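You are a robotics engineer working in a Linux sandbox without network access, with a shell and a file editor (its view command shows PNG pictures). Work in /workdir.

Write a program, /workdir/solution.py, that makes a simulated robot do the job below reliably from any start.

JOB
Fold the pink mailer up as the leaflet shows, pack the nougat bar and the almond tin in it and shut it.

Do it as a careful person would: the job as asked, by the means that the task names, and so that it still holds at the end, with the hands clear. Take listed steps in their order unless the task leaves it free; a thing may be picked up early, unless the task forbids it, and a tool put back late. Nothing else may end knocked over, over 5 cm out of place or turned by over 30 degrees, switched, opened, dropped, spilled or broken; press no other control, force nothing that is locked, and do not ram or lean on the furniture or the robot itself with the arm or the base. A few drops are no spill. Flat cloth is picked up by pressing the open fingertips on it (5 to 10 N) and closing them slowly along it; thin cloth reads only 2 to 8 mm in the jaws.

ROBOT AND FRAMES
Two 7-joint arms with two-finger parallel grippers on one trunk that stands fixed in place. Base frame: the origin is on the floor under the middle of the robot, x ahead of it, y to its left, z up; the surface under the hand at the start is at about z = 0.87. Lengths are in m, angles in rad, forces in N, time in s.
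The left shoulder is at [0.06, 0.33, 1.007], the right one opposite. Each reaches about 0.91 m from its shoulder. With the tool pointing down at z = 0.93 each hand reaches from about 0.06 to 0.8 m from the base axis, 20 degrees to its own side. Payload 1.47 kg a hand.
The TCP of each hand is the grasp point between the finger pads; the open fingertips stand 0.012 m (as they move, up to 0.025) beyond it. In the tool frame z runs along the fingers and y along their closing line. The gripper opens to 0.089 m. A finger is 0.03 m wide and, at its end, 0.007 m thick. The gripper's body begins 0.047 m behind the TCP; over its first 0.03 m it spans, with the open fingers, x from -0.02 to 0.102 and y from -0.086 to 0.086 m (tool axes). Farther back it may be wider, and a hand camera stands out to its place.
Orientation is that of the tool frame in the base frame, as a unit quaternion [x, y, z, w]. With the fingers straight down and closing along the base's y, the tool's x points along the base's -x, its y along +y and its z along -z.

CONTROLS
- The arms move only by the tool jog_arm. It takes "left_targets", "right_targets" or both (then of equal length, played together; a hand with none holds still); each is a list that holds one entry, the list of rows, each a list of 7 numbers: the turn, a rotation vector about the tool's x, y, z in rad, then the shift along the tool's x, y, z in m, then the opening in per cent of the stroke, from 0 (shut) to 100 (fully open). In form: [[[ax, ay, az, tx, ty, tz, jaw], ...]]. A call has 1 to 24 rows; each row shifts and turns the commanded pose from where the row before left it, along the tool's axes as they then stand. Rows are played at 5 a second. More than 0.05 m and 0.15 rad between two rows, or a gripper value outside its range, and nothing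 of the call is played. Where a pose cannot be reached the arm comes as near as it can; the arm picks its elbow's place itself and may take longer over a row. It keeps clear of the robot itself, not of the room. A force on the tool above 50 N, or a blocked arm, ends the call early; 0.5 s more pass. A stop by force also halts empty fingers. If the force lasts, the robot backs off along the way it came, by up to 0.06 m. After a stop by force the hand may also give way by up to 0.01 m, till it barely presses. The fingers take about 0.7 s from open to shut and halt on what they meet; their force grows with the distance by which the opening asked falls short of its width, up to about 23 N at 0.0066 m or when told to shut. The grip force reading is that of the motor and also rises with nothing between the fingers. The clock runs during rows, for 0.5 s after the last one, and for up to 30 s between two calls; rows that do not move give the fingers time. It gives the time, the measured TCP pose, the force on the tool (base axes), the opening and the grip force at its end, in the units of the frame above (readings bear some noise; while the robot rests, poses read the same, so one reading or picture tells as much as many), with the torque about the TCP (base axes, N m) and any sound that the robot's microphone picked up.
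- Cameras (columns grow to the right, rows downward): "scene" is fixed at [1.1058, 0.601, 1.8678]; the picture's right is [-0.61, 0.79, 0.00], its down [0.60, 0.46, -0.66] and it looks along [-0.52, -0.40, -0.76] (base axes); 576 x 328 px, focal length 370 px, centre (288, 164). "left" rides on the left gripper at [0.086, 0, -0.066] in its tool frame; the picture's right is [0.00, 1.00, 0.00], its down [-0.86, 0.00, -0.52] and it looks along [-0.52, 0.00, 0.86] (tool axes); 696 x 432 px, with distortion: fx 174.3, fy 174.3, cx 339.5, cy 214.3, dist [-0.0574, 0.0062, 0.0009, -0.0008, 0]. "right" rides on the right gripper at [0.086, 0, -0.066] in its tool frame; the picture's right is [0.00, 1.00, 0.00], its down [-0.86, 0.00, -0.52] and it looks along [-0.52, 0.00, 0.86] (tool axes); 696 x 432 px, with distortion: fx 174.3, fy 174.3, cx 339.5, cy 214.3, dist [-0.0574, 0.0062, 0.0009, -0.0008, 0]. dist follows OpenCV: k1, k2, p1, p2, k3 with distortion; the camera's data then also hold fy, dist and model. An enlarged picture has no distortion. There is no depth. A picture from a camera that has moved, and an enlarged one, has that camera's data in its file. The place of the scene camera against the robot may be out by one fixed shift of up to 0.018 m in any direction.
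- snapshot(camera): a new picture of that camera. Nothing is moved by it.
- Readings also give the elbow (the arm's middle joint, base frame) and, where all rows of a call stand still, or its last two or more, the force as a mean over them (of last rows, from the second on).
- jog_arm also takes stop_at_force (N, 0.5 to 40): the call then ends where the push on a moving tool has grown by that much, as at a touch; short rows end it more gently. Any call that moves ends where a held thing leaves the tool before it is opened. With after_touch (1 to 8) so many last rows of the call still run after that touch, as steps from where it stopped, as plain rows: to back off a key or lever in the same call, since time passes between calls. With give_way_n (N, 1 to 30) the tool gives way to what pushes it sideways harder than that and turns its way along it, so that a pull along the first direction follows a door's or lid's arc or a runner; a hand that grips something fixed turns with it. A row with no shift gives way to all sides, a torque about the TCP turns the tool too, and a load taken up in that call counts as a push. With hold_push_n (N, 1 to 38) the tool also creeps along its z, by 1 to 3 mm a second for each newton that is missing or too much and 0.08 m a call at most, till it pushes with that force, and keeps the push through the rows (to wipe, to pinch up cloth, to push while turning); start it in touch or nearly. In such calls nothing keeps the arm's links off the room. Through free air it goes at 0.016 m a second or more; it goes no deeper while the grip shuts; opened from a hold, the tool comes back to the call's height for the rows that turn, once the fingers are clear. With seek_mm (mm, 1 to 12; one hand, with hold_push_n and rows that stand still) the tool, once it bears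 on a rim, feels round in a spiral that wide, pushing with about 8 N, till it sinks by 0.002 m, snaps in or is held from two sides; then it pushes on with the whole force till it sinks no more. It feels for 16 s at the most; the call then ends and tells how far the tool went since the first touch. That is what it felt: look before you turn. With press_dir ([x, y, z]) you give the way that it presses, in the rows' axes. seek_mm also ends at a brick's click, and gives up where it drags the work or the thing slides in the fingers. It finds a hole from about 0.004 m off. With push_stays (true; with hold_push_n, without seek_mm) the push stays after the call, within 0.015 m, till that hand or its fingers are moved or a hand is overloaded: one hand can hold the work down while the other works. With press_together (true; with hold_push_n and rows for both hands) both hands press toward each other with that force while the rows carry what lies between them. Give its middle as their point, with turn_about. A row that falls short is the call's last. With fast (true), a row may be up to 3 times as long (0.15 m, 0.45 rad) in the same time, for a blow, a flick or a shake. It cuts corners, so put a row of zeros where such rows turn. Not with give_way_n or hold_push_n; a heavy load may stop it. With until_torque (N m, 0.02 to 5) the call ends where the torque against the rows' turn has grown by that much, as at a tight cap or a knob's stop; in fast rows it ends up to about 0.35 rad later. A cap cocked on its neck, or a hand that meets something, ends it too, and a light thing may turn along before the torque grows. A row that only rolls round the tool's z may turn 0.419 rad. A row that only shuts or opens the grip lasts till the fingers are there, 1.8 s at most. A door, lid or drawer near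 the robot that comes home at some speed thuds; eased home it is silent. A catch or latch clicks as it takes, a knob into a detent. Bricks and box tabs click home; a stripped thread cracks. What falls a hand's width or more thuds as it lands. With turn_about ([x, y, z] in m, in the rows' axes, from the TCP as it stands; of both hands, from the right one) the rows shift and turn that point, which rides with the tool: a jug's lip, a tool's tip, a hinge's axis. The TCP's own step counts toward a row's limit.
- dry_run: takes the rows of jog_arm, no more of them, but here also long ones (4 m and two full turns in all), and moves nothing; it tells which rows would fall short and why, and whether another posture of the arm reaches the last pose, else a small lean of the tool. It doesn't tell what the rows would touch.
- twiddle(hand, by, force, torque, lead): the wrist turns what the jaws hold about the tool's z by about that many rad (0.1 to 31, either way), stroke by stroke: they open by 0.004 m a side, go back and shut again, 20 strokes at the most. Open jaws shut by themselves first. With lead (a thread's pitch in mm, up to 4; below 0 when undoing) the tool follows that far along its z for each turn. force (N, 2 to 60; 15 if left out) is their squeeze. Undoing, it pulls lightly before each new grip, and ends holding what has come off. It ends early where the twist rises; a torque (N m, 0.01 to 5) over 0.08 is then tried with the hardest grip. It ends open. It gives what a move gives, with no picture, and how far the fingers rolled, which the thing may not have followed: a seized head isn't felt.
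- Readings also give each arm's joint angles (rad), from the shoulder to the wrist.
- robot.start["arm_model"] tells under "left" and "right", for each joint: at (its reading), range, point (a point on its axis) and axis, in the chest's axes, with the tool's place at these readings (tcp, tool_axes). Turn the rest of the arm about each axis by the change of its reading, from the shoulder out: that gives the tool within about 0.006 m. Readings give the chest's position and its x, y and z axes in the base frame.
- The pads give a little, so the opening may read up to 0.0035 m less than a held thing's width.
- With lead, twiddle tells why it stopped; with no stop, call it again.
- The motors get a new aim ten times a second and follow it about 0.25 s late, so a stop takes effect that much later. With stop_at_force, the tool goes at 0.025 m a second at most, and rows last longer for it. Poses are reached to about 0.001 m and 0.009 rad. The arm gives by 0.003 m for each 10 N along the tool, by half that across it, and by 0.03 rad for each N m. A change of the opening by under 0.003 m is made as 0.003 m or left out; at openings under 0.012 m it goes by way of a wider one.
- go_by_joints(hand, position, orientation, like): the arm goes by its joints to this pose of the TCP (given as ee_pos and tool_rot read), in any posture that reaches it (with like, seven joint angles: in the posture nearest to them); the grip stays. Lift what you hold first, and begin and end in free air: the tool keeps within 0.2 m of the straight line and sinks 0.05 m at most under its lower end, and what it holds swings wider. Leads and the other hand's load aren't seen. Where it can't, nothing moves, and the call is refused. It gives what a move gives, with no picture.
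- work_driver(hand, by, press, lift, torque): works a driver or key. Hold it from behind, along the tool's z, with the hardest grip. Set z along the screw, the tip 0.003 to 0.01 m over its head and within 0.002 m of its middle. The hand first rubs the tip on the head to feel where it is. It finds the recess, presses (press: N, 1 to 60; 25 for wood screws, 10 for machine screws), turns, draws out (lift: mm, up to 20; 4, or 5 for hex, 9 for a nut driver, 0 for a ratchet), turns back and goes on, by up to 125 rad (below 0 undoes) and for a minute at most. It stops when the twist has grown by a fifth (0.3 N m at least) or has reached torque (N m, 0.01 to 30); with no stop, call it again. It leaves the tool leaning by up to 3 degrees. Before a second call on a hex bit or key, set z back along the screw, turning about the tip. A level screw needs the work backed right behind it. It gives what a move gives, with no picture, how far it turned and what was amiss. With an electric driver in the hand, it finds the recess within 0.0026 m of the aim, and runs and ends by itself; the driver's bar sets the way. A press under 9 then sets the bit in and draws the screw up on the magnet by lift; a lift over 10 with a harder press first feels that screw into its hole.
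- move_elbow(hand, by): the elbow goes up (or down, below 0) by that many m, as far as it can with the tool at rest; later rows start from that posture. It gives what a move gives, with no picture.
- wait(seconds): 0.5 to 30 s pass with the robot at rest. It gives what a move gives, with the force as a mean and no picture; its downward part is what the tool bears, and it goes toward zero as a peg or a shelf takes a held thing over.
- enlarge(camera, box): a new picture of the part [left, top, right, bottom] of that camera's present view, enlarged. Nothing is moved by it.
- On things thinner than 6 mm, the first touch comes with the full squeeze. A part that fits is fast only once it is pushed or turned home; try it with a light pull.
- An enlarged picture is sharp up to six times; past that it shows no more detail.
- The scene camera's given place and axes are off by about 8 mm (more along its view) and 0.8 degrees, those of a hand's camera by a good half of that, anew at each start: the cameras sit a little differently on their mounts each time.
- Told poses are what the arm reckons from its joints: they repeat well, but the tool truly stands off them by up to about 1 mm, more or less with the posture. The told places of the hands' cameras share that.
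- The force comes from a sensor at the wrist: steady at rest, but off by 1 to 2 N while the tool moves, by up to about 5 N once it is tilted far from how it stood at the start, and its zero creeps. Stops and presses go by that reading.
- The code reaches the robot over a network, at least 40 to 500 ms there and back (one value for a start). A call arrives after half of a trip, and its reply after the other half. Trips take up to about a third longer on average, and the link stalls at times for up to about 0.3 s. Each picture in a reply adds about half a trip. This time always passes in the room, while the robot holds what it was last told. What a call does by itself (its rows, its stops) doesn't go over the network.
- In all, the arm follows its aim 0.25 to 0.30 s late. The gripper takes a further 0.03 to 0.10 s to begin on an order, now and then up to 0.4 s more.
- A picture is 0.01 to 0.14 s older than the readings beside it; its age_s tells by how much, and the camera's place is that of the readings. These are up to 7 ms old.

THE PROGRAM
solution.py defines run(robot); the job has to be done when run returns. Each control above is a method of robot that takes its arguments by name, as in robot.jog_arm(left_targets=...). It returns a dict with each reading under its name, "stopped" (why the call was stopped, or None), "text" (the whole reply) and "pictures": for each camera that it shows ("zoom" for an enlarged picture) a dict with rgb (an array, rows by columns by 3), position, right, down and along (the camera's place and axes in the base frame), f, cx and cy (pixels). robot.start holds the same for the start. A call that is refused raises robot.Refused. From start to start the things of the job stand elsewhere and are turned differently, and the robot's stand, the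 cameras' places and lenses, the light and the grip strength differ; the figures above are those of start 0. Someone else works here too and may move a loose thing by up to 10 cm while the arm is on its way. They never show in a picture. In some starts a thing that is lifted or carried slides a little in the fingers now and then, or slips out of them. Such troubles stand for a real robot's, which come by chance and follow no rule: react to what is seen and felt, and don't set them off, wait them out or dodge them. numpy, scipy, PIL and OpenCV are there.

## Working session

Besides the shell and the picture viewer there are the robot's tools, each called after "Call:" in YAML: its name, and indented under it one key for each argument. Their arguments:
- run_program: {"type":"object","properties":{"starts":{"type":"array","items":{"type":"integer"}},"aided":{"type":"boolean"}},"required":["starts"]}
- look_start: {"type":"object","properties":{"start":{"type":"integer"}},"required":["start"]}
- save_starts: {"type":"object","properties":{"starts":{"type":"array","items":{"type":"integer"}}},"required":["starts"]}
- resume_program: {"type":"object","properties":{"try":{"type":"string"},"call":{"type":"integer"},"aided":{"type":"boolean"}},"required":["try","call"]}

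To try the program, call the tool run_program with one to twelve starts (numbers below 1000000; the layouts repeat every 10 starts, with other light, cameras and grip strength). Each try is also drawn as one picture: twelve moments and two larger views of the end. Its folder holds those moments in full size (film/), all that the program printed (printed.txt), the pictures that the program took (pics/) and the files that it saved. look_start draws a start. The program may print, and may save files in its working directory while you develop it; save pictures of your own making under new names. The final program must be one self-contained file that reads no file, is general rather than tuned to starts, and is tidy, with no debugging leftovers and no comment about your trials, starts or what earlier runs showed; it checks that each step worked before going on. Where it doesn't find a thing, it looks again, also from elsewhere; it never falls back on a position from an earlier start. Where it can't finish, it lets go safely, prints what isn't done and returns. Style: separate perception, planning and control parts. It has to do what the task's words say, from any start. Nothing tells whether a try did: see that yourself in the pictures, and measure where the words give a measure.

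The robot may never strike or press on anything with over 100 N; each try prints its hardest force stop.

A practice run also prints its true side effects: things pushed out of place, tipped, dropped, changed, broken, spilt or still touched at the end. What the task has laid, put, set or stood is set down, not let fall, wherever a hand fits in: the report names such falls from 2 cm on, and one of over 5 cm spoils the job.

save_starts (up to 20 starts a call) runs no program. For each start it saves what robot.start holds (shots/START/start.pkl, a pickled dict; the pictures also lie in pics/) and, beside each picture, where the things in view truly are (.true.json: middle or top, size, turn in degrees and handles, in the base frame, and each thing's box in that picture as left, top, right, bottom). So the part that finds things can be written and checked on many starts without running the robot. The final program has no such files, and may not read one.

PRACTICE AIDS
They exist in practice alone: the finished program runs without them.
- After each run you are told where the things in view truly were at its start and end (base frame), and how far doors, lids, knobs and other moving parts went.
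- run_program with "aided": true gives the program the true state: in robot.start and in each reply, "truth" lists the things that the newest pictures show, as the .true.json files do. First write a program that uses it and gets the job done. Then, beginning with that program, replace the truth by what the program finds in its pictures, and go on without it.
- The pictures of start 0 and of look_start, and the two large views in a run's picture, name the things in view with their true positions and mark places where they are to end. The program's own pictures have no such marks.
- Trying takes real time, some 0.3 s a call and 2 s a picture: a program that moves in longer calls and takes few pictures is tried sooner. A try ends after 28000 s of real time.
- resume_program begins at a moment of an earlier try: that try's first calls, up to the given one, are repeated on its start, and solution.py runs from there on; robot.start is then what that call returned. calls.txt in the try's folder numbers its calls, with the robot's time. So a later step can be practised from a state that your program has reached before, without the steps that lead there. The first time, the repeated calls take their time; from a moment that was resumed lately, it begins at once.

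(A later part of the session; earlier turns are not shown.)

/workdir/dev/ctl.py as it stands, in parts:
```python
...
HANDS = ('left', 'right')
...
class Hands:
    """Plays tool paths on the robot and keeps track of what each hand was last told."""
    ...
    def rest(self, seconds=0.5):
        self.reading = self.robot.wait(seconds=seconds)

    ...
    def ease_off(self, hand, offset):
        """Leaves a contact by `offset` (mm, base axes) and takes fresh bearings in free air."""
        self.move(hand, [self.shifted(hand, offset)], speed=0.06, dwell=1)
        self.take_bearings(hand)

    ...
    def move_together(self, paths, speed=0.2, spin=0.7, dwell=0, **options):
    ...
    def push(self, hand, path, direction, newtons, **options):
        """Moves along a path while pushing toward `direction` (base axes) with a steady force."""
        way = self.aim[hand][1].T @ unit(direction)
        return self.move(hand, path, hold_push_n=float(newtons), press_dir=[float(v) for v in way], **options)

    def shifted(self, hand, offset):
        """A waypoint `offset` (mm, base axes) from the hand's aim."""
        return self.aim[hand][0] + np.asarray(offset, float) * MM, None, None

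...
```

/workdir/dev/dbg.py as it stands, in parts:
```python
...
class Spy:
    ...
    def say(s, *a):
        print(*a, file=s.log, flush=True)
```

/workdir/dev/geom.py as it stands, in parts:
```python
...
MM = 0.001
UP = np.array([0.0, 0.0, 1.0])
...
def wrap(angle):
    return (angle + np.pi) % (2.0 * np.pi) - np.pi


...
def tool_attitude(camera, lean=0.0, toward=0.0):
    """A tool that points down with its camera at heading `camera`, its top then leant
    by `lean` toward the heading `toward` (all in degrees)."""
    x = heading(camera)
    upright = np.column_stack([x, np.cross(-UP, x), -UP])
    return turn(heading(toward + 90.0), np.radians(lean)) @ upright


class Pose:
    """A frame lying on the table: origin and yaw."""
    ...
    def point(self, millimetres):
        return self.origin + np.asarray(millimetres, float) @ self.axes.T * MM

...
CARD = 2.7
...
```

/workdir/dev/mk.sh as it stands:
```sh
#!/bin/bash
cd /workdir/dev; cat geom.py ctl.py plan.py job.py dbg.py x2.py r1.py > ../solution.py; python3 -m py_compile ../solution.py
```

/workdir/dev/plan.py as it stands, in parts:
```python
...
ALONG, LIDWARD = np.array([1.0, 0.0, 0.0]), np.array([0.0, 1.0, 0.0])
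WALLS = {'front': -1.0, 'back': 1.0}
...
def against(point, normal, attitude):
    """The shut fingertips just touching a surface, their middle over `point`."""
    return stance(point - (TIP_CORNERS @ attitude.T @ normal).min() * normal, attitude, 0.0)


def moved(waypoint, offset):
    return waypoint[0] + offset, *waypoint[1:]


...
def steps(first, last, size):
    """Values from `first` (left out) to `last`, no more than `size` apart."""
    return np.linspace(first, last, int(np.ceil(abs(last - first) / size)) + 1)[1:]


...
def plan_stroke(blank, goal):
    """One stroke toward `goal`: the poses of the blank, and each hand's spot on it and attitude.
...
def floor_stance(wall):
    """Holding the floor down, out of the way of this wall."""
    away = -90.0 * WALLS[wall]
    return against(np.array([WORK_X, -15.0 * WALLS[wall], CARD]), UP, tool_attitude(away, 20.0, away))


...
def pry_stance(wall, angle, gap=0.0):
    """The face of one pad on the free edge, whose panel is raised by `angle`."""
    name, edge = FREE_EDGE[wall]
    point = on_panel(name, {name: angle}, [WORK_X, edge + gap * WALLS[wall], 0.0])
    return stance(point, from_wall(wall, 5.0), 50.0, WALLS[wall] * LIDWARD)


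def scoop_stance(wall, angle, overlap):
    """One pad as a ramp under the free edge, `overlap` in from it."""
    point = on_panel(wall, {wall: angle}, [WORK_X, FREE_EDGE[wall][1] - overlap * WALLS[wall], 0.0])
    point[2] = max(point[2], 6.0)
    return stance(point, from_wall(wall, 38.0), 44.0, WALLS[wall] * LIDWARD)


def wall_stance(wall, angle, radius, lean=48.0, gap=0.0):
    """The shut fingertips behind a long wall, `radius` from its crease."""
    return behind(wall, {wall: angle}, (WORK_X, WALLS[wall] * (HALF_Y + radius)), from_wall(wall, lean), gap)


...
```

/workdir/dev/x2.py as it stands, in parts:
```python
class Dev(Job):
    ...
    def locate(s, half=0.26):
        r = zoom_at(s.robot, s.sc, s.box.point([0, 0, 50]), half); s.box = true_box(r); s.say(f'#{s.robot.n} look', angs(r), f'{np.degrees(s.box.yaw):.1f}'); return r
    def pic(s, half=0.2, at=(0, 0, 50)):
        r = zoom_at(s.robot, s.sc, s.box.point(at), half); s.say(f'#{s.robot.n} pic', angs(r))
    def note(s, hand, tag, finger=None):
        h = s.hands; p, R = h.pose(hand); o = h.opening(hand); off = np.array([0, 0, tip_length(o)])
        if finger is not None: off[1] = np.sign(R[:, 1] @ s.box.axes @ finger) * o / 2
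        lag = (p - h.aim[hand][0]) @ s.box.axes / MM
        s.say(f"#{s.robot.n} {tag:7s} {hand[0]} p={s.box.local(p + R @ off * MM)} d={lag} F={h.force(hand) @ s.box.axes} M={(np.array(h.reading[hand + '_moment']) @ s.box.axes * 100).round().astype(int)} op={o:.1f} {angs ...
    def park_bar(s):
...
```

```bash
cd /workdir/dev; cat plan.py; cat job.py; cat dbg.py; cat x2.py; cat r1.py
```

```text
# ----------------------------------------------------------------------------------------
# Planning: where the fingers go. A waypoint is (TCP, attitude, opening); those planned
# here are in the blank's frame and in millimetres.
# ----------------------------------------------------------------------------------------

ALONG, LIDWARD = np.array([1.0, 0.0, 0.0]), np.array([0.0, 1.0, 0.0])
WALLS = {'front': -1.0, 'back': 1.0}
TIP_CORNERS = np.array([(x * width, y * thick, -back) for x in (-1, 1) for y in (-1, 1)
                        for width, thick, back in ((16.0, 6.5, 0.0), (8.0, 13.5, 8.0))])


def stance(point, attitude, opening, finger=None):
    """The waypoint that has the middle between the fingertips at `point`; with `finger`, a
    direction, the tip of the pad on that side instead."""
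    offset = np.array([0.0, 0.0, tip_length(opening)])
    if finger is not None:
        offset[1] = np.sign(attitude[:, 1] @ finger) * opening / 2.0
    return np.asarray(point, float) - attitude @ offset, attitude, opening


def against(point, normal, attitude):
    """The shut fingertips just touching a surface, their middle over `point`."""
    return stance(point - (TIP_CORNERS @ attitude.T @ normal).min() * normal, attitude, 0.0)


def moved(waypoint, offset):
    return waypoint[0] + offset, *waypoint[1:]


def on_panel(name, angles, flat_point):
    """Where a point of the flat blank lies once its panel is folded."""
    rot, shift = fold(angles)[name]
    return rot @ np.asarray(flat_point, float) + shift


def behind(name, angles, flat_point, attitude, gap=0.0):
    """The shut fingertips `gap` off a point of a panel's outer face."""
    normal = -fold(angles)[name][0][:, 2]
    return against(on_panel(name, angles, [*flat_point, -gap]), normal, attitude)


def steps(first, last, size):
    """Values from `first` (left out) to `last`, no more than `size` apart."""
    return np.linspace(first, last, int(np.ceil(abs(last - first) / size)) + 1)[1:]


def between(first, last, turn_by, part):
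    return Pose(*(first.origin + (last.origin - first.origin) * part), first.yaw + turn_by * part)


# --- sliding the flat blank under a fingertip of each hand

DRAG_RADIUS = 135.0
MAX_SKEW = np.radians(60.0)


def reaching(hand, places):
    """A tool attitude (base frame) that reaches all these places on the table."""
    offsets = np.array(places) - SHOULDER[hand]
    bearing = np.degrees(np.arctan2(offsets[:, 1].mean(), offsets[:, 0].mean()))
    lean = np.clip((np.linalg.norm(offsets[:, :2], axis=1).max() - 0.65) * 170.0, 0.0, 22.0)
    return tool_attitude(bearing, lean, bearing + 180.0)


def plan_stroke(blank, goal):
    """One stroke toward `goal`: the poses of the blank, and each hand's spot on it and attitude.
    The blank is first brought to the goal's place, where it has room, and turned there."""
    wanted = wrap(goal.yaw - blank.yaw)
    there = Pose(*goal.origin, blank.yaw)
    options = []
    for bearing in np.r_[-42.0:43.0:7.0, 138.0:223.0:7.0]:
        skew = wrap(blank.yaw + np.radians(bearing - 90.0))
        if abs(skew) > MAX_SKEW:
            continue
        spots = {'left': DRAG_RADIUS * heading(bearing), 'right': -DRAG_RADIUS * heading(bearing)}
        turn_by = np.clip(skew + wanted, -MAX_SKEW, MAX_SKEW) - skew
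        poses = [blank, there] + [between(there, there, angle, 1.0) for angle in steps(0.0, turn_by, 0.2)]
        places = {hand: [pose.point(spots[hand]) for pose in poses] for hand in HANDS}
        strain = max(np.linalg.norm((place - SHOULDER[hand])[:2]) for hand in HANDS for place in places[hand])
        cost = abs(wanted - turn_by) + 0.1 * abs(skew) + 30.0 * max(0.0, strain - 0.72)
        options.append((cost, poses, spots, {hand: reaching(hand, places[hand]) for hand in HANDS}))
    return min(options, key=lambda option: option[0])[1:]


# --- the long walls: each is pried off the table by the free edge of its last panel

WORK_X = -32.0
FREE_EDGE = {'front': ('front', -LID_Y), 'back': ('tuck', TUCK_TIP)}


def floor_stance(wall):
    """Holding the floor down, out of the way of this wall."""
    away = -90.0 * WALLS[wall]
    return against(np.array([WORK_X, -15.0 * WALLS[wall], CARD]), UP, tool_attitude(away, 20.0, away))


def from_wall(wall, lean):
    return tool_attitude(180.0, lean, 90.0 * WALLS[wall])


def pry_stance(wall, angle, gap=0.0):
    """The face of one pad on the free edge, whose panel is raised by `angle`."""
    name, edge = FREE_EDGE[wall]
    point = on_panel(name, {name: angle}, [WORK_X, edge + gap * WALLS[wall], 0.0])
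    return stance(point, from_wall(wall, 5.0), 50.0, WALLS[wall] * LIDWARD)


def scoop_stance(wall, angle, overlap):
    """One pad as a ramp under the free edge, `overlap` in from it."""
    point = on_panel(wall, {wall: angle}, [WORK_X, FREE_EDGE[wall][1] - overlap * WALLS[wall], 0.0])
    point[2] = max(point[2], 6.0)
    return stance(point, from_wall(wall, 38.0), 44.0, WALLS[wall] * LIDWARD)


def wall_stance(wall, angle, radius, lean=48.0, gap=0.0):
    """The shut fingertips behind a long wall, `radius` from its crease."""
    return behind(wall, {wall: angle}, (WORK_X, WALLS[wall] * (HALF_Y + radius)), from_wall(wall, lean), gap)


# --- the front wall as a handle

HANDLE_X = {'left': -40.0, 'right': 40.0}
HANDLE_CAMERA = {'left': 180.0, 'right': 0.0}


def handle_stance(hand, opening, angle=90.0):
    """Astride the front wall while that stands at `angle`."""
    tip = on_panel('front', {'front': angle}, [HANDLE_X[hand], 32.0 - LID_Y, CARD / 2.0])
    return stance(tip, tool_attitude(HANDLE_CAMERA[hand], 90.0 - angle, -90.0), opening)


# --- ears and side walls


def from_side(side, lean, azimuth=0.0):
    """A tool that comes from this side of the box, its camera to the front; `azimuth` swings it
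    toward the lid."""
    toward = azimuth if side == 'right' else 180.0 - azimuth
    return tool_attitude(toward - 90.0 * SIDES[side], lean, toward)


def ear_stance(side, wall, walls, angle, gap=0.0):
    name = f'{side} {wall} ear'
    lean = np.interp(angle, (40.0, 140.0), (60.0, 25.0))
    azimuth = np.interp(angle, (0.0, 100.0), (15.0, -12.0)) * WALLS[wall]
    point = SIDES[side] * (EAR_X + 39.0), WALLS[wall] * (HALF_Y + 30.0)
    return behind(name, {**walls, name: angle}, point, from_side(side, lean, azimuth), gap)


# ----------------------------------------------------------------------------------------
# The job
# ----------------------------------------------------------------------------------------

TABLE_Z = 0.87
FIRST_STATION = Pose(0.49, -0.14, TABLE_Z, np.radians(-145.0))
BACK_STATION = Pose(0.48, -0.08, TABLE_Z, np.radians(175.0))
SIDE_STATION = {'right': Pose(0.50, -0.10, TABLE_Z, np.radians(-100.0)),
                'left': Pose(0.52, -0.17, TABLE_Z, np.radians(-50.0))}
READY = {'left': (np.array([0.33, 0.10, 1.19]), tool_attitude(0)), 'right': (np.array([0.40, -0.45, 1.15]), tool_attitude(0))}


class Job:
    def __init__(self, robot):
        self.robot = robot
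        self.hands = Hands(robot)
        self.box = None

    def placed(self, path, box=None):
        box = box or self.box
        return [(box.point(tcp), box.axes @ attitude, opening) for tcp, attitude, opening in path]

    def move(self, hand, path, **options):
        return self.hands.move(hand, self.placed(path), **options)

    def withdraw(self, hand, opening=None):
        position, _ = self.hands.aim[hand]
        goal, attitude = READY[hand]
        above = np.array([*position[:2], max(position[2], min(goal[2] - 0.03, position[2] + 0.12))])
        self.hands.move(hand, [(above, None, None), (goal, attitude, opening)])

    def slide_blank(self, goal):
        for _ in range(5):
            self.locate()
            if np.linalg.norm(self.box.origin - goal.origin) < 0.02 and abs(wrap(self.box.yaw - goal.yaw)) < 0.15:
                return
            poses, nooks, attitudes = plan_stroke(self.box, goal)

            def both(*stages):
                return {hand: [raised(nook_stance(pose, nooks[hand], attitudes[hand], play), height * MM)
                               for pose, play, height in stages] for hand in HANDS}

            self.hands.move_together(both((poses[0], 14.0, 100.0), (poses[0], 14.0, 12.0)))
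            self.hands.move_together(both((poses[0], 14.0, -0.5), (poses[0], 5.0, -0.5)), speed=0.03); self.note('left', 'caged'); self.note('right', 'caged')
            self.hands.move_together(both(*[(pose, 5.0, -0.5) for pose in poses[1:]]), speed=0.07, dwell=2); self.note('left', 'slid'); self.note('right', 'slid')
            self.hands.move_together(both((poses[-1], 10.0, 3.0), (poses[-1], 10.0, 100.0)))
            self.box = poses[-1]; self.say('thought', self.box.origin * 1000, np.degrees(self.box.yaw))

    def press_floor(self, hand, contact, newtons):
        self.move(hand, [raised(contact, 80.0), raised(contact, 8.0)])
        self.move(hand, [raised(contact, -4.0)], stop_at_force=5)
        self.hands.push(hand, [(None, None, None)], -UP, newtons, dwell=6, push_stays=True); self.note(hand, 'press')

    def lift_front_edge(self):
        x = HANDLE_X['left']
        attitude = tool_attitude(180.0, 5.0, -90.0)

        def edge(angle, gap=0.0):
            return stance(on_panel('front', {'front': angle}, [x, -LID_Y - gap, 0.0]), attitude, 50.0, FRONTWARD)

        self.press_floor('right', stance([x, 20.0, CARD + 2.0], tool_attitude(0.0, 20.0, 90.0), 0.0), 32.0)
        self.move('left', [raised(edge(0.0, 8.0), 80.0), raised(edge(0.0, 8.0), 8.0)])
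        self.move('left', [raised(edge(0.0, 8.0), -6.0)], stop_at_force=4)
        inward = self.box.axes @ -FRONTWARD
        self.hands.push('left', [self.hands.shifted('left', -0.5 * UP)], inward, 14.0, dwell=11); self.note('left', 'edge', FRONTWARD)
        slip = self.hands.aim['left'][0] - self.box.point(edge(0.0)[0])
        arc = [(tcp + slip, *rest) for tcp, *rest in self.placed([edge(angle) for angle in steps(0.0, 38.0, 2.0)])]
        self.hands.push('left', arc, inward, 14.0, dwell=2); self.note('left', 'lifted', FRONTWARD)
        self.hands.ease_off('left', -25.0 * inward); self.note('left', 'let', FRONTWARD)

    def raise_front_wall(self):
        x = HANDLE_X['left']
        attitude = tool_attitude(180.0, 30.0, -90.0)
        under = [stance([x, -128.0, 40.0], attitude, 40.0, FRONTWARD), stance([x, -128.0, 5.0], attitude, 40.0, FRONTWARD)]
        self.move('left', under, speed=0.1)
        path = [stance([x, -112.0, 5.0], attitude, 40.0, FRONTWARD),
                stance(on_panel('front', {'front': 60.0}, [x, HANDLE_DEPTH - LID_Y, 0.0]), attitude, 40.0, FRONTWARD)]
        self.move('left', path, speed=0.04, dwell=1); self.note('left', 'scooped', FRONTWARD)
        self.move('left', [stance(on_panel('front', {'front': 60.0}, [x, HANDLE_DEPTH - LID_Y, 0.0]), attitude, o, FRONTWARD) for o in (30.0, 20.0, 10.0)], speed=0.04)
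        self.move('left', [handle_stance('left', 60.0, 0.0)], dwell=3); self.note('left', 'pinched')
        self.hands.ease_off('right', 20.0 * UP)
        self.withdraw('right')
        self.move('left', [handle_stance('left', a, 0.0) for a in steps(60.0, 110.0, 4.0)], dwell=2); self.note('left', 'over')
        self.move('left', [handle_stance('left', a, 0.0) for a in steps(110.0, 90.0, 5.0)], dwell=1); self.note('left', 'up')

    def carry(self, hand, goal):
        held = handle_stance(hand, 90.0, 0.0)
        turn_by = wrap(goal.yaw - self.box.yaw)
        path = [self.placed([raised(held, 3.0)], between(self.box, goal, turn_by, part))[0] for part in np.linspace(0.0, 1.0, 5)]
        self.box = goal
        self.hands.move(hand, path + self.placed([held]), speed=0.12, spin=0.6, dwell=1); self.note(hand, 'carried')

    def raise_back_wall(self):
        self.move('left', [handle_stance('left', a, 0.0) for a in steps(90.0, 68.0, 4.0)], spin=0.3); self.note('left', 'tilted')
        under = back_wall_stance(10.0, 208.0, 62.0)
        outside = under[0] - 50.0 * FRONTWARD, *under[1:]
        self.move('right', [raised(outside, 80.0), outside], dwell=1)
        self.hands.take_bearings('right')
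        self.move('right', [under], speed=0.08); self.pic(0.3, (0, 120, 50))
        self.move('left', [handle_stance('left', a, 0.0) for a in steps(68.0, 90.0, 4.0)], spin=0.3); self.note('left', 'lowered'); self.note('right', 'under')
        floor = floor_stance('left')
        self.move('left', [raised(floor, 28.0), raised(floor, 14.0)], speed=0.04); self.note('left', 'open')
        self.move('left', [raised(floor, -1.5)], speed=0.03); self.note('left', 'down')
        self.hands.push('left', [(None, None, None)], -UP, 26.0, dwell=6, push_stays=True); self.note('left', 'press')
        self.move('right', [back_wall_stance(a, 208.0, 62.0 - a / 9.0) for a in steps(10.0, 92.0, 6.0)], speed=0.1); self.note('right', 'arc')
        self.move('right', [back_wall_stance(94.0, 50.0, 50.0)], speed=0.1, dwell=2); self.note('right', 'low')
        for a in (100.0, 106.0, 110.0, 100.0, 94.0, 88.0, 82.0):
            self.move('right', [back_wall_stance(a, 50.0, 50.0)], speed=0.03, dwell=3); self.note('right', f'at{a:.0f}')
        self.move('right', [back_wall_stance(50.0, 70.0, 50.0)], speed=0.05); self.note('right', 'off')
        self.hands.ease_off('left', 28.0 * UP + 6.0 * self.box.axes @ FRONTWARD); self.note('left', 'off')
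        self.withdraw('right')

    def take_handle(self, hand):
        self.move(hand, [handle_stance(hand, 90.0, 30.0)], speed=0.08)
        self.move(hand, [handle_stance(hand, 90.0, o) for o in (22.0, 14.0, 8.0, 0.0)], dwell=2); self.note(hand, 'handle')

    def fold_ears(self, side):
        walls = {'front': 90.0, 'back': 86.0}
        for wall in ('back', 'front'):
            start = ear_stance(side, wall, walls, 0.0, 14.0)
            outside = start[0] + [40.0 * SIDES[side], 0.0, 0.0], *start[1:]
            self.move(side, [raised(outside, 70.0), outside, start], speed=0.15)
            self.move(side, [ear_stance(side, wall, walls, a) for a in steps(-10.0, 118.0, 10.0)], speed=0.06, dwell=3); self.note(side, 'ear')
            for a in (108.0, 100.0):
                self.move(side, [ear_stance(side, wall, walls, a)], dwell=3); self.note(side, f'at{a:.0f}')
            self.move(side, [ear_stance(side, wall, walls, 80.0, 15.0)], speed=0.06); self.note(side, 'off')
            self.hands.move(side, [self.hands.shifted(side, self.box.axes @ [60.0 * SIDES[side], 0.0, 60.0])])

import pickle, os
np.set_printoptions(precision=1, suppress=True, linewidth=160)
SHORT = {'front wall': 'front', 'back wall': 'back', 'lid': 'lid', 'tuck flap': 'tuck'}
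for _s in SIDES:
    SHORT.update({f'{_s} front ear': f'{_s} front ear', f'{_s} back ear': f'{_s} back ear', f'{_s} outer wall': f'{_s} outer', f'{_s} wall top': f'{_s} top', f'{_s} inner wall': f'{_s} inner', f'{_s} lid wing': f'{_s} wing'})
def abbr(n): return n if ' ' not in n else ''.join(w[0] for w in n.split()).upper()
def true_angles(r):
    return {SHORT[t['name'][12:]]: t['now'] for t in r.get('truth', []) if t['name'][12:] in SHORT}
def true_thing(r, name):
    return next((t for t in r.get('truth', []) if t['name'] == name), None)
def true_box(r):
    m = true_thing(r, 'pink mailer')
    a = np.radians(m['yaw']); c = np.array(m['centre'][:2])
    ang = true_angles(r); F = fold(ang); A = [np.zeros(2)]; B = [c]
    for t in r['truth']:
        n = SHORT.get(t['name'][12:])
        if n and PANELS[n].parent == 'floor':
            A.append(PANELS[n].pivot[:2] * MM); B.append(np.array(t['pivot'][:2]))
    A = np.array(A); B = np.array(B); ac = A - A.mean(0); bc = B - B.mean(0)
    w = 0.003
    a = np.arctan2((ac[:, 0] * bc[:, 1] - ac[:, 1] * bc[:, 0]).sum() + w * np.sin(a), (ac * bc).sum() + w * np.cos(a))
    o = B.mean(0) - turn(UP, a)[:2, :2] @ A.mean(0)
    return Pose(o[0], o[1], 0.87, a)
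def angs(r):
    m = true_thing(r, 'pink mailer')
    return ' '.join(f'{abbr(k)}={v:.0f}' for k, v in sorted(true_angles(r).items()) if abs(v) > 0.7) + (f" box={m['centre']},{m['yaw']:.0f},{m.get('tilt')}" if m else '')
def zoom_at(robot, c, P, half):
    d = np.array(P) - c['position']; z = d @ c['along']
    u = c['f'] * (d @ c['right']) / z + c['cx']; v = c['f'] * (d @ c['down']) / z + c['cy']
    w = c['f'] * half / z; hh = w * 328 / 576
    return robot.enlarge(camera='scene', box=[int(max(0, u - w)), int(max(0, v - hh)), int(min(576, u + w)), int(min(328, v + hh))])
class Spy:
    """wraps the robot: logs odd replies, counts calls"""
    def __init__(s, robot):
        s._r = robot; s.start = robot.start; s.Refused = robot.Refused; s.n = 0
        s.log = open('log.txt', 'w')
    def __getattr__(s, name):
        def call(**kw):
            r = getattr(s._r, name)(**kw); s.n += 1
            known = ('time_s', 'left_', 'right_', 'chest', 'right joints', 'left joints')
            odd = [l for l in r['text'].split('\n') if not l.startswith(known) and 'changed by as much' not in l and 'times; it' not in l and l != 'taken']
            if odd: s.say(f'  !! #{s.n} {name}', ' | '.join(odd)[:330])
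            return r
        return call
    def say(s, *a):
        print(*a, file=s.log, flush=True)

class Dev(Job):
    def __init__(s, robot):
        super().__init__(Spy(robot)); s.say = s.robot.say
        st = pickle.load(open('/workdir/shots/%d/start.pkl' % START_NO, 'rb')); s.sc = st['pictures']['scene']
        s.box = true_box(robot.start)
    def locate(s, half=0.26):
        r = zoom_at(s.robot, s.sc, s.box.point([0, 0, 50]), half); s.box = true_box(r); s.say(f'#{s.robot.n} look', angs(r), f'{np.degrees(s.box.yaw):.1f}'); return r
    def pic(s, half=0.2, at=(0, 0, 50)):
        r = zoom_at(s.robot, s.sc, s.box.point(at), half); s.say(f'#{s.robot.n} pic', angs(r))
    def note(s, hand, tag, finger=None):
        h = s.hands; p, R = h.pose(hand); o = h.opening(hand); off = np.array([0, 0, tip_length(o)])
        if finger is not None: off[1] = np.sign(R[:, 1] @ s.box.axes @ finger) * o / 2
        lag = (p - h.aim[hand][0]) @ s.box.axes / MM
        s.say(f"#{s.robot.n} {tag:7s} {hand[0]} p={s.box.local(p + R @ off * MM)} d={lag} F={h.force(hand) @ s.box.axes} M={(np.array(h.reading[hand + '_moment']) @ s.box.axes * 100).round().astype(int)} op={o:.1f} {angs(h.reading)}")
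    def park_bar(s):
        t = true_thing(s.robot.start, 'nougat bar'); p = np.array(t['centre']); p[2] = 0.87 + 0.004 + tip_length(36) * MM
        o = p - SHOULDER['right']; b = np.arctan2(o[1], o[0]); R = tool_attitude(np.degrees(b + wrap(2 * (np.radians(t['yaw']) - b)) / 2))
        h = s.hands
        h.move('right', [(p + 0.1 * UP, R, 60), (p, R, 60)], dwell=1)
        h.move('right', [(None, None, 32)], dwell=3); s.note('right', 'bar')
        q = np.array([0.64, -0.54, p[2] + 0.001]); Q = tool_attitude(-20)
        h.move('right', [(p + 0.05 * UP, None, None), (q + 0.05 * UP, Q, None), (q + 0.01 * UP, Q, None)])
        h.move('right', [(q, Q, None)], speed=0.03, dwell=1); h.move('right', [(None, None, 55)], dwell=2)
        h.move('right', [h.shifted('right', [0, 0, 120])]); s.note('right', 'up')
START_NO = 5
def run(robot):
    e = Dev(robot); h = e.hands; h.jaw['left'] = 0; h.rest(); h.take_bearings('right'); e.locate()
    n = 'right front ear'; att = tool_attitude(0, 22, 0)
    def at(a, gap=0.0): return touching(n, {'front': 90, n: a}, (EAR_X + 46, -HALF_Y - 30), att, gap)
    e.move('right', [raised(at(50, 12), 90), at(50, 12)])
    now = 50
    for a, hold in ((111, 0), (111, 5), (111, 30), (125, 0), (140, 0), (140, 10), (155, 0), (168, 0), (168, 10)):
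        e.move('right', [at(x) for x in steps(now, a, 10)], speed=0.06, dwell=3); e.note('right', f'to{a}')
        if hold: h.rest(hold); e.note('right', f'{hold}s')
        e.move('right', [at(x) for x in steps(a, 45, 10)], speed=0.06, dwell=3); now = 45
        e.say('      rest', true_angles(h.reading).get(n))
    h.rest(30); e.say('      rest', true_angles(h.reading).get(n))
```

```bash
cd /workdir/dev; cat chk.py; cat chk2.py; cat t1.py; ls /workdir/runs; ls /workdir
```

```text
"""offline clearance checks"""
import pickle, sys
exec(open('/workdir/dev/geom.py').read())
np.set_printoptions(precision=2, suppress=True, linewidth=170)
def panel_points(name, step=3.0):
    o = PANELS[name].outline; pts = []
    for a, b in zip(o, np.roll(o, -1, 0)):
        n = max(1, int(np.linalg.norm(b - a) / 1.5)); pts += [a + (b - a) * t / n for t in range(n)]
    X, Y = np.meshgrid(np.arange(o[:, 0].min(), o[:, 0].max(), step), np.arange(o[:, 1].min(), o[:, 1].max(), step))
    c = o.astype(np.float32)
    pts += [p for p in np.c_[X.ravel(), Y.ravel()] if cv2.pointPolygonTest(c, (float(p[0]), float(p[1])), False) > 0]
    return np.c_[np.array(pts), np.full(len(pts), CARD / 2)]
PP = {n: panel_points(n) for n in PANELS}
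def sd_box(P, lo, hi):
    lo = np.array(lo, float); hi = np.array(hi, float)
    q = np.abs(P - (lo + hi) / 2) - (hi - lo) / 2
def sd_seg(P, a, b, r):
    a = np.array(a, float); d = np.array(b, float) - a
    t = np.clip((P - a) @ d / (d @ d), 0, 1)
    return np.linalg.norm(P - a - t[:, None] * d, axis=1) - r
def sd_link(P, a, b, r, w):
    d2 = sd_seg(P[:, 1:], a, b, r); dx = np.abs(P[:, 0]) - w
    return np.hypot(np.maximum(d2, 0), np.maximum(dx, 0)) + np.minimum(np.maximum(d2, dx), 0)
def grip_sd(P, o):
    """P in tool frame mm (TCP origin); dict part -> distances"""
    P = P.copy(); P[:, 1] = np.abs(P[:, 1]); e = tip_length(o); h = o / 2
    ph = np.arcsin((h - 9) / 55) + np.radians(9.4 + 17.7)
    I = (h + 11, e - 46); O = (h + 26, e - 61); C = (35 + 52 * np.sin(ph), -91 + 52 * np.cos(ph))
    return {'pad': sd_box(P, [-16, h, e - 40], [16, h + 6.5, e]), 'fing': sd_box(P, [-8, h + 6, e - 44], [8, h + 13.5, e - 8]),
            'link': np.min([sd_link(P, I, O, 6, 8), sd_link(P, I, (20, -76), 6, 14), sd_link(P, O, C, 5, 6), sd_link(P, C, (35, -91), 5, 6)], 0),
            'body': np.min([sd_box(P, [-25, -52, -100], [25, 52, -47.5]), sd_box(P, [-34, -50, -150], [34, 50, -100]), sd_box(P, [-45, -15, -115], [-25, 15, -80]),
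                            sd_seg(P, [0, 0, -150], [0, 0, -260], 41)], 0),
            'cam': np.minimum(sd_box(P, [68, -14, -98], [102, 14, -58]), sd_seg(P, [85, 0, -90], [38, 0, -145], 6))}
TX, TY = np.meshgrid(np.arange(-450, 450, 6.), np.arange(-450, 450, 6.)); TABLE = np.c_[TX.ravel(), TY.ravel(), np.full(TX.size, -CARD / 2)]
def clearance(tcp, R, o, angles, skip=(), limit=15):
    """tcp mm and R in the box frame -> list of (distance, part, panel)"""
    F = fold(angles); out = []
    for n in list(PANELS) + ['table']:
        P = TABLE if n == 'table' else PP[n] @ F[n][0].T + F[n][1]
        L = (P - tcp) @ R
        L = L[(np.abs(L[:, 0] - 25) < 110) & (np.abs(L[:, 1]) < 120) & (L[:, 2] < 60)]
        if not len(L): continue
        for part, d in grip_sd(L, o).items():
            m = d.min() - CARD / 2
            if m < limit and (part, n) not in skip: out.append((round(float(m), 1), part, n))
    return sorted(out)
START = pickle.load(open('/workdir/shots/0/start.pkl', 'rb'))
ARMS = {h: ArmModel(START, h) for h in ('left', 'right')}
if __name__ == '__main__':
    for h, p in (('left', [0.48, -0.16, 0.9]), ('right', [0.48, -0.16, 0.9])):
        for cam in range(0, 360, 45):
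            print(h, cam, ARMS[h].posture(np.array(p), tool_attitude(cam)))
exec(open('/workdir/dev/chk.py').read().split("if __name__")[0]); exec(open('/workdir/dev/plan.py').read())
G = np.array(np.meshgrid(np.arange(-48, 106, 4.), np.arange(-92, 93, 4.), np.arange(-262, 28, 4.))).reshape(3, -1).T
def shell(o):
    d = np.min(list(grip_sd(G, o).values()), 0); return G[(d < 0) & (d > -4)]
def hand_gap(a, b):
    P = (shell(a[2]) @ a[1].T + a[0] - b[0]) @ b[1]
    return round(float(np.min(list(grip_sd(P, b[2]).values()))), 1)
def show(tag, w, angles, other=None, skip=(), limit=12):
    c = clearance(w[0], w[1], w[2], angles, skip, limit)
    print(tag, w[0].round(0), ' '.join(f"{d}:{p}/{''.join(x[0] for x in n.split()) if ' ' in n else n}" for d, p, n in c[:6]), '' if other is None else f'hands {hand_gap(w, other)}')
exec(open('/workdir/dev/chk2.py').read())
for wall,A in (('front',{}),('back',{'front':86})):
    H=floor_stance(wall); show('hold '+wall,H,A,skip=[('pad','floor')])
    show('pry',pry_stance(wall,38),{**A,FREE_EDGE[wall][0]:38},H)
    for a,o in ((0,-12),(0,3),(25,20),(70,20)): show(f'scoop{a}',scoop_stance(wall,a,o),{**A,wall:a} if a else {**A,FREE_EDGE[wall][0]:14},H)
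    for a,r,l in ((12,50,0),(90,46,0),(120,46,-20),(147,46,-47)):
        if wall=='back' and a==12: r=208
        B={**A,wall:a,'lid':l if wall=='back' else 0}
        show(f'push{a}',wall_stance(wall,a,r),B,H,skip=[('pad',wall)]); 
    show('   hold',H,B,skip=[('pad','floor')])
H=handle_stance('left',2.7); W={'front':90,'back':86,'lid':-22}
A=dict(W)
for wall in ('back','front'):
    n=f'right {wall} ear'
    for a,g in ((0,14),(0,0),(30,0),(60,0),(90,0),(120,0),(160,0)):
        show(f'{wall}{a}',ear_stance('right',wall,W,a,g),{**A,n:a},H,skip=[('pad',n),('fing',n)])
    A[n]=92
001_start0
003_start0
004_start0
005_start0
006_start0
007_start7
008_start7
009_start7
010_start7
011_start5
012_start5
013_start5
014_start5
015_start5
016_start5
017_start5
__pycache__
dev
pics
runs
shots
solution.py
start0
```

```bash
cd /workdir; ls pics | head -50; ls shots/5 shots/5/pics; ls runs/015_start5 runs/015_start5/pics; cat runs/015_start5/log.txt | cut -c1-200
```

```text
shots/5:
pics
start.pkl

shots/5/pics:
000_left.json
000_left.png
000_left.true.json
000_right.json
000_right.png
000_right.true.json
000_scene.json
000_scene.png
000_scene.true.json
runs/015_start5:
calls.txt
film
film.png
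log.txt
pics
printed.txt
solution.py

runs/015_start5/pics:
000_left.json
000_left.png
000_right.json
000_right.png
000_scene.json
000_scene.png
012_zoom.json
012_zoom.png
021_zoom.json
021_zoom.png
028_zoom.json
028_zoom.png
041_zoom.json
041_zoom.png
059_zoom.json
059_zoom.png
082_zoom.json
082_zoom.png
105_zoom.json
105_zoom.png
#4 bar     r p=[-158.7  281.4    4.1] d=[ 0.3 -0.4  0.2] F=[-0.  -0.2  0.5] M=[-4  7  2] op=34.4  box=[0.554, 0.05, 0.871],154,0
#8 up      r p=[-336.6  491.9  128.7] d=[-0.3 -0.6  1.2] F=[ 0.  -0.1  0.4] M=[1 0 0] op=55.2  box=[0.554, 0.05, 0.871],154,0
#9 look  box=[0.554, 0.05, 0.871],154,0 154.0
#11 caged   l p=[159.7 -74.9  -0.3] d=[-0.  -0.2  0.2] F=[ 0.3 -0.5  0.1] M=[9 2 0] op=0.0  box=[0.554, 0.05, 0.871],154,0
#11 caged   r p=[-159.4   77.4   -0.1] d=[-0.2 -0.1  0.4] F=[-1.3  0.8  2.4] M=[ 1 -2  2] op=0.0  box=[0.554, 0.05, 0.871],154,0
#13 slid    l p=[148.6 218.6   3. ] d=[-0.1  1.   3.5] F=[ 0.3 -3.5  7.4] M=[1 0 4] op=0.0  box=[0.489, -0.117, 0.872],177,0
#13 slid    r p=[-197.3  169.4    0. ] d=[ 0.5 -1.9  0.5] F=[-0.2  2.1  3.3] M=[ 3 -2  0] op=0.0  box=[0.489, -0.117, 0.872],177,0
thought [ 490. -140.  870.] -173.06708708398412
#15 look  box=[0.487, -0.116, 0.872],177,0 176.8
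#17 caged   l p=[-159.4  -67.6    3.7] d=[-0.  -0.2  1.2] F=[-0.1 -0.7  0.1] M=[11 -1 -3] op=0.0  box=[0.487, -0.116, 0.872],177,0
#17 caged   r p=[159.2  73.8   0.1] d=[-0.5 -0.3  0.6] F=[2.  2.8 5.9] M=[ 6 -4 -2] op=0.0  box=[0.487, -0.116, 0.872],177,0
#18 slid    l p=[ -85.8 -121.9    3.1] d=[ 0.4 -0.1  0.6] F=[-0.2 -0.8  0.3] M=[ 6 -2 -3] op=0.0  box=[0.485, -0.132, 0.872],-149,0
#18 slid    r p=[ 75.2 179.5   0.2] d=[-0.5 -0.8  0.7] F=[ 3.5 -1.9  7.2] M=[-4 -6  2] op=0.0  box=[0.485, -0.132, 0.872],-149,0
thought [ 490. -140.  870.] -145.0
#20 look  box=[0.485, -0.132, 0.872],-149,0 -149.0
#24 press   r p=[-42.2  19.8   3.1] d=[0. 0. 0.] F=[ 9.9 -1.5 24.9] M=[-25 -46  -3] op=0.0  box=[0.486, -0.131, 0.871],-149,0
#27 edge    l p=[ -41.6 -114.3    0.3] d=[0. 0. 0.] F=[  0.3 -10.5   3.9] M=[-37   5   0] op=52.8  box=[0.49, -0.134, 0.871],-149,0
#28 lifted  l p=[-41.4 -99.8  39.3] d=[0. 0. 0.] F=[ -0.8 -10.8   3.2] M=[-30  -5  -6] op=52.4 front=38 box=[0.49, -0.134, 0.871],-149,0
#29 let     l p=[ -39.4 -119.    38.4] d=[0. 0. 0.] F=[-0.  -0.2  0. ] M=[ 2 -1 -2] op=50.4 front=14 box=[0.49, -0.134, 0.871],-149,0
#30 look front=14 box=[0.49, -0.134, 0.871],-149,0 -148.6
#32 scooped l p=[-40.1 -74.3  26.7] d=[-0.2 -1.2 -0.5] F=[-1.  -4.4  0. ] M=[  6 -13 -11] op=40.0 front=58 box=[0.49, -0.134, 0.871],-149,0
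#34 pinched l p=[-40.3 -71.3  27.6] d=[-0.5  0.3 -0.2] F=[-2.1 -0.9  0.5] M=[ 17 -37 -27] op=2.8 front=60 box=[0.49, -0.134, 0.871],-149,0
#38 over    l p=[-40.2 -45.8  30.9] d=[-0.2  0.1  0.9] F=[0.4 0.2 0.9] M=[ 7 -4  2] op=2.8 front=109 box=[0.49, -0.134, 0.872],-149,1
#39 up      l p=[-39.5 -57.4  32.5] d=[ 0.4 -1.1  0.7] F=[ 0.3 -0.2  0.5] M=[11 -2 -2] op=2.8 front=89 box=[0.489, -0.134, 0.872],-149,1
#40 carried l p=[-39.9 -56.7  32.8] d=[-0.  -0.3  1. ] F=[ 0.4 -0.6  0.9] M=[14  7 -2] op=2.8 front=89 box=[0.479, -0.08, 0.872],175,1
#41 tilted  l p=[-39.9 -68.4  29.3] d=[ 0.  -0.5 -0.3] F=[ 0.2 -1.   0.5] M=[16  3 -3] op=2.8 front=68 box=[0.479, -0.079, 0.872],175,0
#44 pic front=68 box=[0.48, -0.079, 0.872],175,0
#45 lowered l p=[-39.7 -56.9  32.2] d=[ 0.2 -0.6  0.4] F=[ 0.8 -0.5  1. ] M=[19 -7 -6] op=2.8 front=89 box=[0.479, -0.079, 0.872],175,0
#45 under   r p=[-29.6 260.8  20.2] d=[ 0.4 -0.1 -0.2] F=[-0.4 -0.2 -0.4] M=[-3 -1  4] op=0.0 front=89 box=[0.479, -0.079, 0.872],175,0
#46 open    l p=[-40.1 -44.2  16.5] d=[-0.2 -0.  -0.2] F=[ 0.4 -0.8  0.6] M=[10  6 -1] op=30.0 front=58 box=[0.476, -0.11, 0.872],174,0
#47 down    l p=[-40.  -42.4   3.8] d=[0.1 1.7 2.5] F=[0.8 1.1 4.6] M=[16 10 -5] op=30.4 front=56 box=[0.476, -0.109, 0.871],174,0
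#48 press   l p=[-40.5 -37.4   0.9] d=[0. 0. 0.] F=[ 6.4  0.5 20.2] M=[ 15 -38   3] op=32.0 front=62 box=[0.477, -0.109, 0.872],174,0
#50 arc     r p=[-30.1  54.2 203.3] d=[-0.  -0.5 -0.8] F=[-0.1 -0.  -0.3] M=[-2  0  1] op=0.0 front=62 box=[0.477, -0.108, 0.872],174,0
#51 low     r p=[-30.4  59.2  45.7] d=[-0.5  0.6 -0.5] F=[-0.2 -0.3 -0.4] M=[-1  1  0] op=0.0 front=62 box=[0.477, -0.108, 0.872],174,0
#52 at100   r p=[-30.   54.1  45.1] d=[-0.1  0.7 -0.7] F=[-0.1 -0.1 -0.3] M=[-3  0  1] op=0.0 front=62 box=[0.477, -0.108, 0.872],174,0
#53 at106   r p=[-29.8  48.7  43.8] d=[ 0.1  0.4 -0.9] F=[-0.2 -0.1 -0.4] M=[-1 -1  1] op=0.0 front=62 box=[0.477, -0.108, 0.872],174,0
#54 at110   r p=[-30.1  45.4  43.6] d=[-0.2  0.4 -0.1] F=[-0.1 -0.1 -0.3] M=[-5 -1  2] op=0.0 front=62 box=[0.477, -0.108, 0.872],174,0
#55 at100   r p=[-30.6  53.5  45.5] d=[-0.6  0.  -0.3] F=[-0.1 -0.3 -0.3] M=[-1  1 -2] op=0.0 front=62 box=[0.477, -0.108, 0.872],174,0
#56 at94    r p=[-30.2  58.5  45.8] d=[-0.2 -0.1 -0.4] F=[-0.  -0.1 -0.3] M=[-2 -1  1] op=0.0 front=62 box=[0.477, -0.108, 0.872],174,0
#57 at88    r p=[-30.3  64.6  45. ] d=[-0.4  0.8 -0.4] F=[-0.1 -0.3 -0.4] M=[ 0 -4  5] op=0.0 front=62 box=[0.477, -0.108, 0.872],174,0
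#58 at82    r p=[-30.3  68.5  40.5] d=[-0.4  0.1 -0.6] F=[-0.1 -0.1 -0.2] M=[-1  0  0] op=0.0 front=62 box=[0.477, -0.108, 0.872],174,0
#59 off     r p=[-30.6 105.9  37.8] d=[-0.7  0.7 -0.7] F=[-0.2 -0.3 -0.3] M=[ 0 -2  2] op=0.0 front=63 box=[0.477, -0.108, 0.872],174,0
  !! #60 jog_arm stopped in row 3 (left hand): the held thing left the tool; the commanded pose is now the measured one
#60 off     l p=[-39.8 -46.9   3. ] d=[0. 0. 0.] F=[-0.   0.3  0.9] M=[ 6  5 -1] op=29.6 front=58 box=[0.477, -0.104, 0.872],175,0
#62 look front=58 box=[0.477, -0.104, 0.872],175,0 174.9
#64 handle  l p=[-41.2 -52.4  38.9] d=[-1.   3.7  7.1] F=[1.3 2.1 8.3] M=[28  4 -2] op=2.8 front=88 box=[0.48, -0.109, 0.872],175,0
#65 carried l p=[-39.6 -55.5  35.9] d=[0.5 0.9 4.1] F=[-0.8 -0.3  6.8] M=[ 10   8 -11] op=3.2 front=90 box=[0.502, -0.096, 0.872],-100,0
#69 ear     r p=[78.2 31.4 32.2] d=[ 0.1  0.  -0.6] F=[ 0.1 -0.1 -0.3] M=[ 4  4 -4] op=0.0 front=90 box=[0.502, -0.096, 0.871],-100,0
#70 at108   r p=[85.4 29.1 32. ] d=[ 0.4  0.  -0.8] F=[-0.1 -0.3 -0.1] M=[ 4  3 -4] op=0.0 front=90 box=[0.502, -0.096, 0.871],-100,0
#71 at100   r p=[90.  29.6 32.6] d=[-0.2  0.5 -0.3] F=[-0.  -0.3 -0.2] M=[ 4  4 -4] op=0.0 front=90 box=[0.502, -0.096, 0.871],-100,0
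#72 off     r p=[117.5  35.5  32.2] d=[ 0.2  0.6 -0.3] F=[ 0.  -0.2 -0.2] M=[ 2  3 -3] op=0.0 front=90 box=[0.502, -0.096, 0.871],-100,0
#76 ear     r p=[ 78.2 -29.7  30. ] d=[ 0.8 -0.2  0.5] F=[ 0.5  0.6 -0.3] M=[ 1  1 -4] op=0.0 front=89 RFE=111 box=[0.503, -0.096, 0.872],-100,0
#77 at108   r p=[ 84.4 -26.7  29.4] d=[-0.1  0.6 -0.1] F=[0.4 0.1 0.1] M=[ 0  0 -2] op=0.0 front=89 RFE=101 box=[0.503, -0.096, 0.871],-100,0
#78 at100   r p=[ 89.9 -27.4  29.4] d=[ 0.2 -0.2 -0.2] F=[ 0.4  0.1 -0.1] M=[ 0  0 -2] op=0.0 front=89 RFE=92 box=[0.503, -0.096, 0.871],-100,0
#79 off     r p=[117.3 -33.   29.5] d=[ 0.5 -0.1 -0.2] F=[-0.2 -0.1 -0.3] M=[ 0  2 -2] op=0.0 front=89 RFE=57 box=[0.503, -0.096, 0.871],-100,0
#81 pic front=89 RFE=57 box=[0.503, -0.096, 0.871],-100,0
```

View /workdir/start0/pics/000_scene.png

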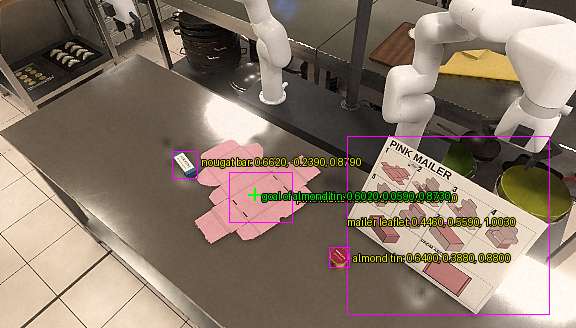

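```bash
cd /workdir/dev; python3 - <<'E'
s=open('plan.py').read()
s=s.replace('''# --- the long walls: each is pried''','''def drag_stance(blank, spot, attitude, height):
    """The waypoint (base frame) with the shut fingertips `height` over a spot of the blank."""
    tcp, _, opening = against(blank.point(spot + (CARD + height) * UP) / MM, UP, attitude)
    return tcp * MM, attitude, opening


# --- the long walls: each is pried''')
open('plan.py','w').write(s)
E
cat > job.py <<'E'


# ----------------------------------------------------------------------------------------
# The job
# ----------------------------------------------------------------------------------------

TABLE_Z = 0.87
WALL_STATION = Pose(0.50, -0.14, TABLE_Z, np.radians(-172.0))
SIDE_STATION = {'right': Pose(0.50, -0.10, TABLE_Z, np.radians(-100.0)),
                'left': Pose(0.52, -0.17, TABLE_Z, np.radians(-50.0))}
READY = {'left': (np.array([0.33, 0.10, 1.19]), tool_attitude(0)), 'right': (np.array([0.40, -0.45, 1.15]), tool_attitude(0))}
OTHER = {'left': 'right', 'right': 'left'}
WALL_HAND = {'front': 'left', 'back': 'right'}


class Job:
    def __init__(self, robot):
        self.robot = robot
        self.hands = Hands(robot)
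        self.box = None

    def placed(self, path, box=None):
        box = box or self.box
        return [(box.point(tcp), box.axes @ attitude, opening) for tcp, attitude, opening in path]

    def move(self, hand, path, **options):
        return self.hands.move(hand, self.placed(path), **options)

    def withdraw(self, hand, opening=None):
        position, _ = self.hands.aim[hand]
        goal, attitude = READY[hand]
        above = np.array([*position[:2], max(position[2], min(goal[2] - 0.03, position[2] + 0.12))])
        self.hands.move(hand, [(above, None, None), (goal, attitude, opening)])

    def slide_blank(self, goal):
        for _ in range(6):
            self.locate()
            if np.linalg.norm(self.box.origin - goal.origin) < 0.02 and abs(wrap(self.box.yaw - goal.yaw)) < 0.15:
                return
            poses, spots, attitudes = plan_stroke(self.box, goal)

            def both(*stages):
                return {hand: [drag_stance(pose, spots[hand], attitudes[hand], height) for pose, height in stages]
                        for hand in HANDS}

            self.hands.move_together(both((poses[0], 100.0), (poses[0], 8.0)))
            self.hands.move_together(both((poses[0], -3.5)), speed=0.03, dwell=1); self.note('left', 'on'); self.note('right', 'on')
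            self.hands.move_together(both(*[(pose, -3.5) for pose in poses[1:]]), speed=0.15, dwell=1); self.note('left', 'slid'); self.note('right', 'slid')
            self.hands.move_together(both((poses[-1], 100.0)))
            self.box = poses[-1]; self.say('thought', self.box.origin * 1000, np.degrees(self.box.yaw))

    def press_floor(self, wall):
        hand, contact = OTHER[WALL_HAND[wall]], floor_stance(wall)
        self.move(hand, [moved(contact, 90.0 * UP), moved(contact, 8.0 * UP)])
        self.move(hand, [moved(contact, -5.0 * UP)], stop_at_force=5)
        self.hands.push(hand, [(None, None, None)], -UP, 32.0, dwell=6, push_stays=True); self.note(hand, 'press')

    def pry(self, wall):
        hand, start, side = WALL_HAND[wall], pry_stance(wall, 0.0, 8.0), WALLS[wall] * LIDWARD
        self.move(hand, [moved(start, 80.0 * UP), moved(start, 8.0 * UP)])
        self.move(hand, [moved(start, -6.0 * UP)], stop_at_force=4)
        inward = self.box.axes @ -side
        self.hands.push(hand, [self.hands.shifted(hand, -0.5 * UP)], inward, 14.0, dwell=11); self.note(hand, 'edge', side)
        slip = self.hands.aim[hand][0] - self.box.point(pry_stance(wall, 0.0)[0])
        arc = self.placed([pry_stance(wall, angle) for angle in steps(0.0, 38.0, 2.0)])
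        self.hands.push(hand, [moved(waypoint, slip) for waypoint in arc], inward, 14.0, dwell=4); self.note(hand, 'lifted', side)
        self.hands.ease_off(hand, -25.0 * inward); self.note(hand, 'let', side)

    def overfold_wall(self, wall, begin, end):
        hand = WALL_HAND[wall]
        self.move(hand, [wall_stance(wall, angle, 46.0) for angle in steps(begin, end, 6.0)], speed=0.06, dwell=2); self.note(hand, 'over')
        self.hands.rest(6.0); self.note(hand, 'held'); self.note(OTHER[hand], 'holder'); self.pic()
        self.move(hand, [wall_stance(wall, angle, 46.0) for angle in steps(end, 66.0, 8.0)], speed=0.08); self.note(hand, 'back')
        self.hands.move(hand, [self.hands.shifted(hand, self.box.axes @ (40.0 * WALLS[wall] * LIDWARD) + 40.0 * UP)])
        self.hands.ease_off(OTHER[hand], 90.0 * UP); self.note(hand, 'free')

    def raise_front_wall(self):
        side = -LIDWARD
        self.press_floor('front')
        self.pry('front')
        self.locate()
        outside = scoop_stance('front', 0.0, -12.0)
        self.move('left', [moved(outside, 35.0 * UP), outside], speed=0.1)
        path = [scoop_stance('front', 0.0, 3.0)] + [scoop_stance('front', angle, 20.0) for angle in steps(10.0, 70.0, 15.0)]
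        self.move('left', path, speed=0.05, dwell=14); self.note('left', 'scooped', side)
        self.hands.move('left', [self.hands.shifted('left', self.box.axes @ (35.0 * side) + 25.0 * UP)], speed=0.08); self.note('left', 'out', side)
        under = wall_stance('front', 28.0, 50.0)
        self.move('left', [moved(under, 35.0 * side + 30.0 * UP), moved(under, 35.0 * side)], speed=0.08, dwell=1)
        self.move('left', [under], speed=0.06); self.note('left', 'under')
        self.overfold_wall('front', 28.0, 146.0)

    def raise_back_wall(self):
        side = LIDWARD
        self.press_floor('back')
        self.pry('back')
        self.locate()
        outside = scoop_stance('back', 0.0, -12.0)
        self.move('right', [moved(outside, 35.0 * UP), outside], speed=0.1)
        path = [scoop_stance('back', 0.0, 3.0)] + [scoop_stance('back', angle, 22.0) for angle in steps(0.0, 55.0, 5.0)]
        self.move('right', path, speed=0.08, dwell=8); self.note('right', 'scooped', side); self.pic(0.3, (0, 100, 80))
        self.hands.move('right', [self.hands.shifted('right', self.box.axes @ (110.0 * side) + 10.0 * UP)], speed=0.08); self.note('right', 'out', side)
        under = wall_stance('back', 14.0, 200.0)
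        self.move('right', [moved(under, 60.0 * side + 60.0 * UP), moved(under, 60.0 * side)], speed=0.12, dwell=1)
        self.move('right', [under], speed=0.08); self.note('right', 'under')
        self.move('right', [wall_stance('back', angle, 200.0) for angle in steps(14.0, 90.0, 6.0)], speed=0.1); self.note('right', 'arc')
        self.move('right', [wall_stance('back', 92.0, 46.0)], speed=0.1, dwell=1); self.note('right', 'low')
        self.overfold_wall('back', 92.0, 146.0)
E
cat > r1.py <<'E'
START_NO = 5
def run(robot):
    e = Dev(robot); h = e.hands
    e.park_bar(); e.withdraw('left', 0.0); e.withdraw('right', 0.0)
    e.slide_blank(WALL_STATION)
    e.raise_front_wall(); e.withdraw('left'); e.withdraw('right'); e.locate()
    e.raise_back_wall(); e.withdraw('right'); e.withdraw('left'); e.locate()
E
./mk.sh
```

```text
(no output)
```

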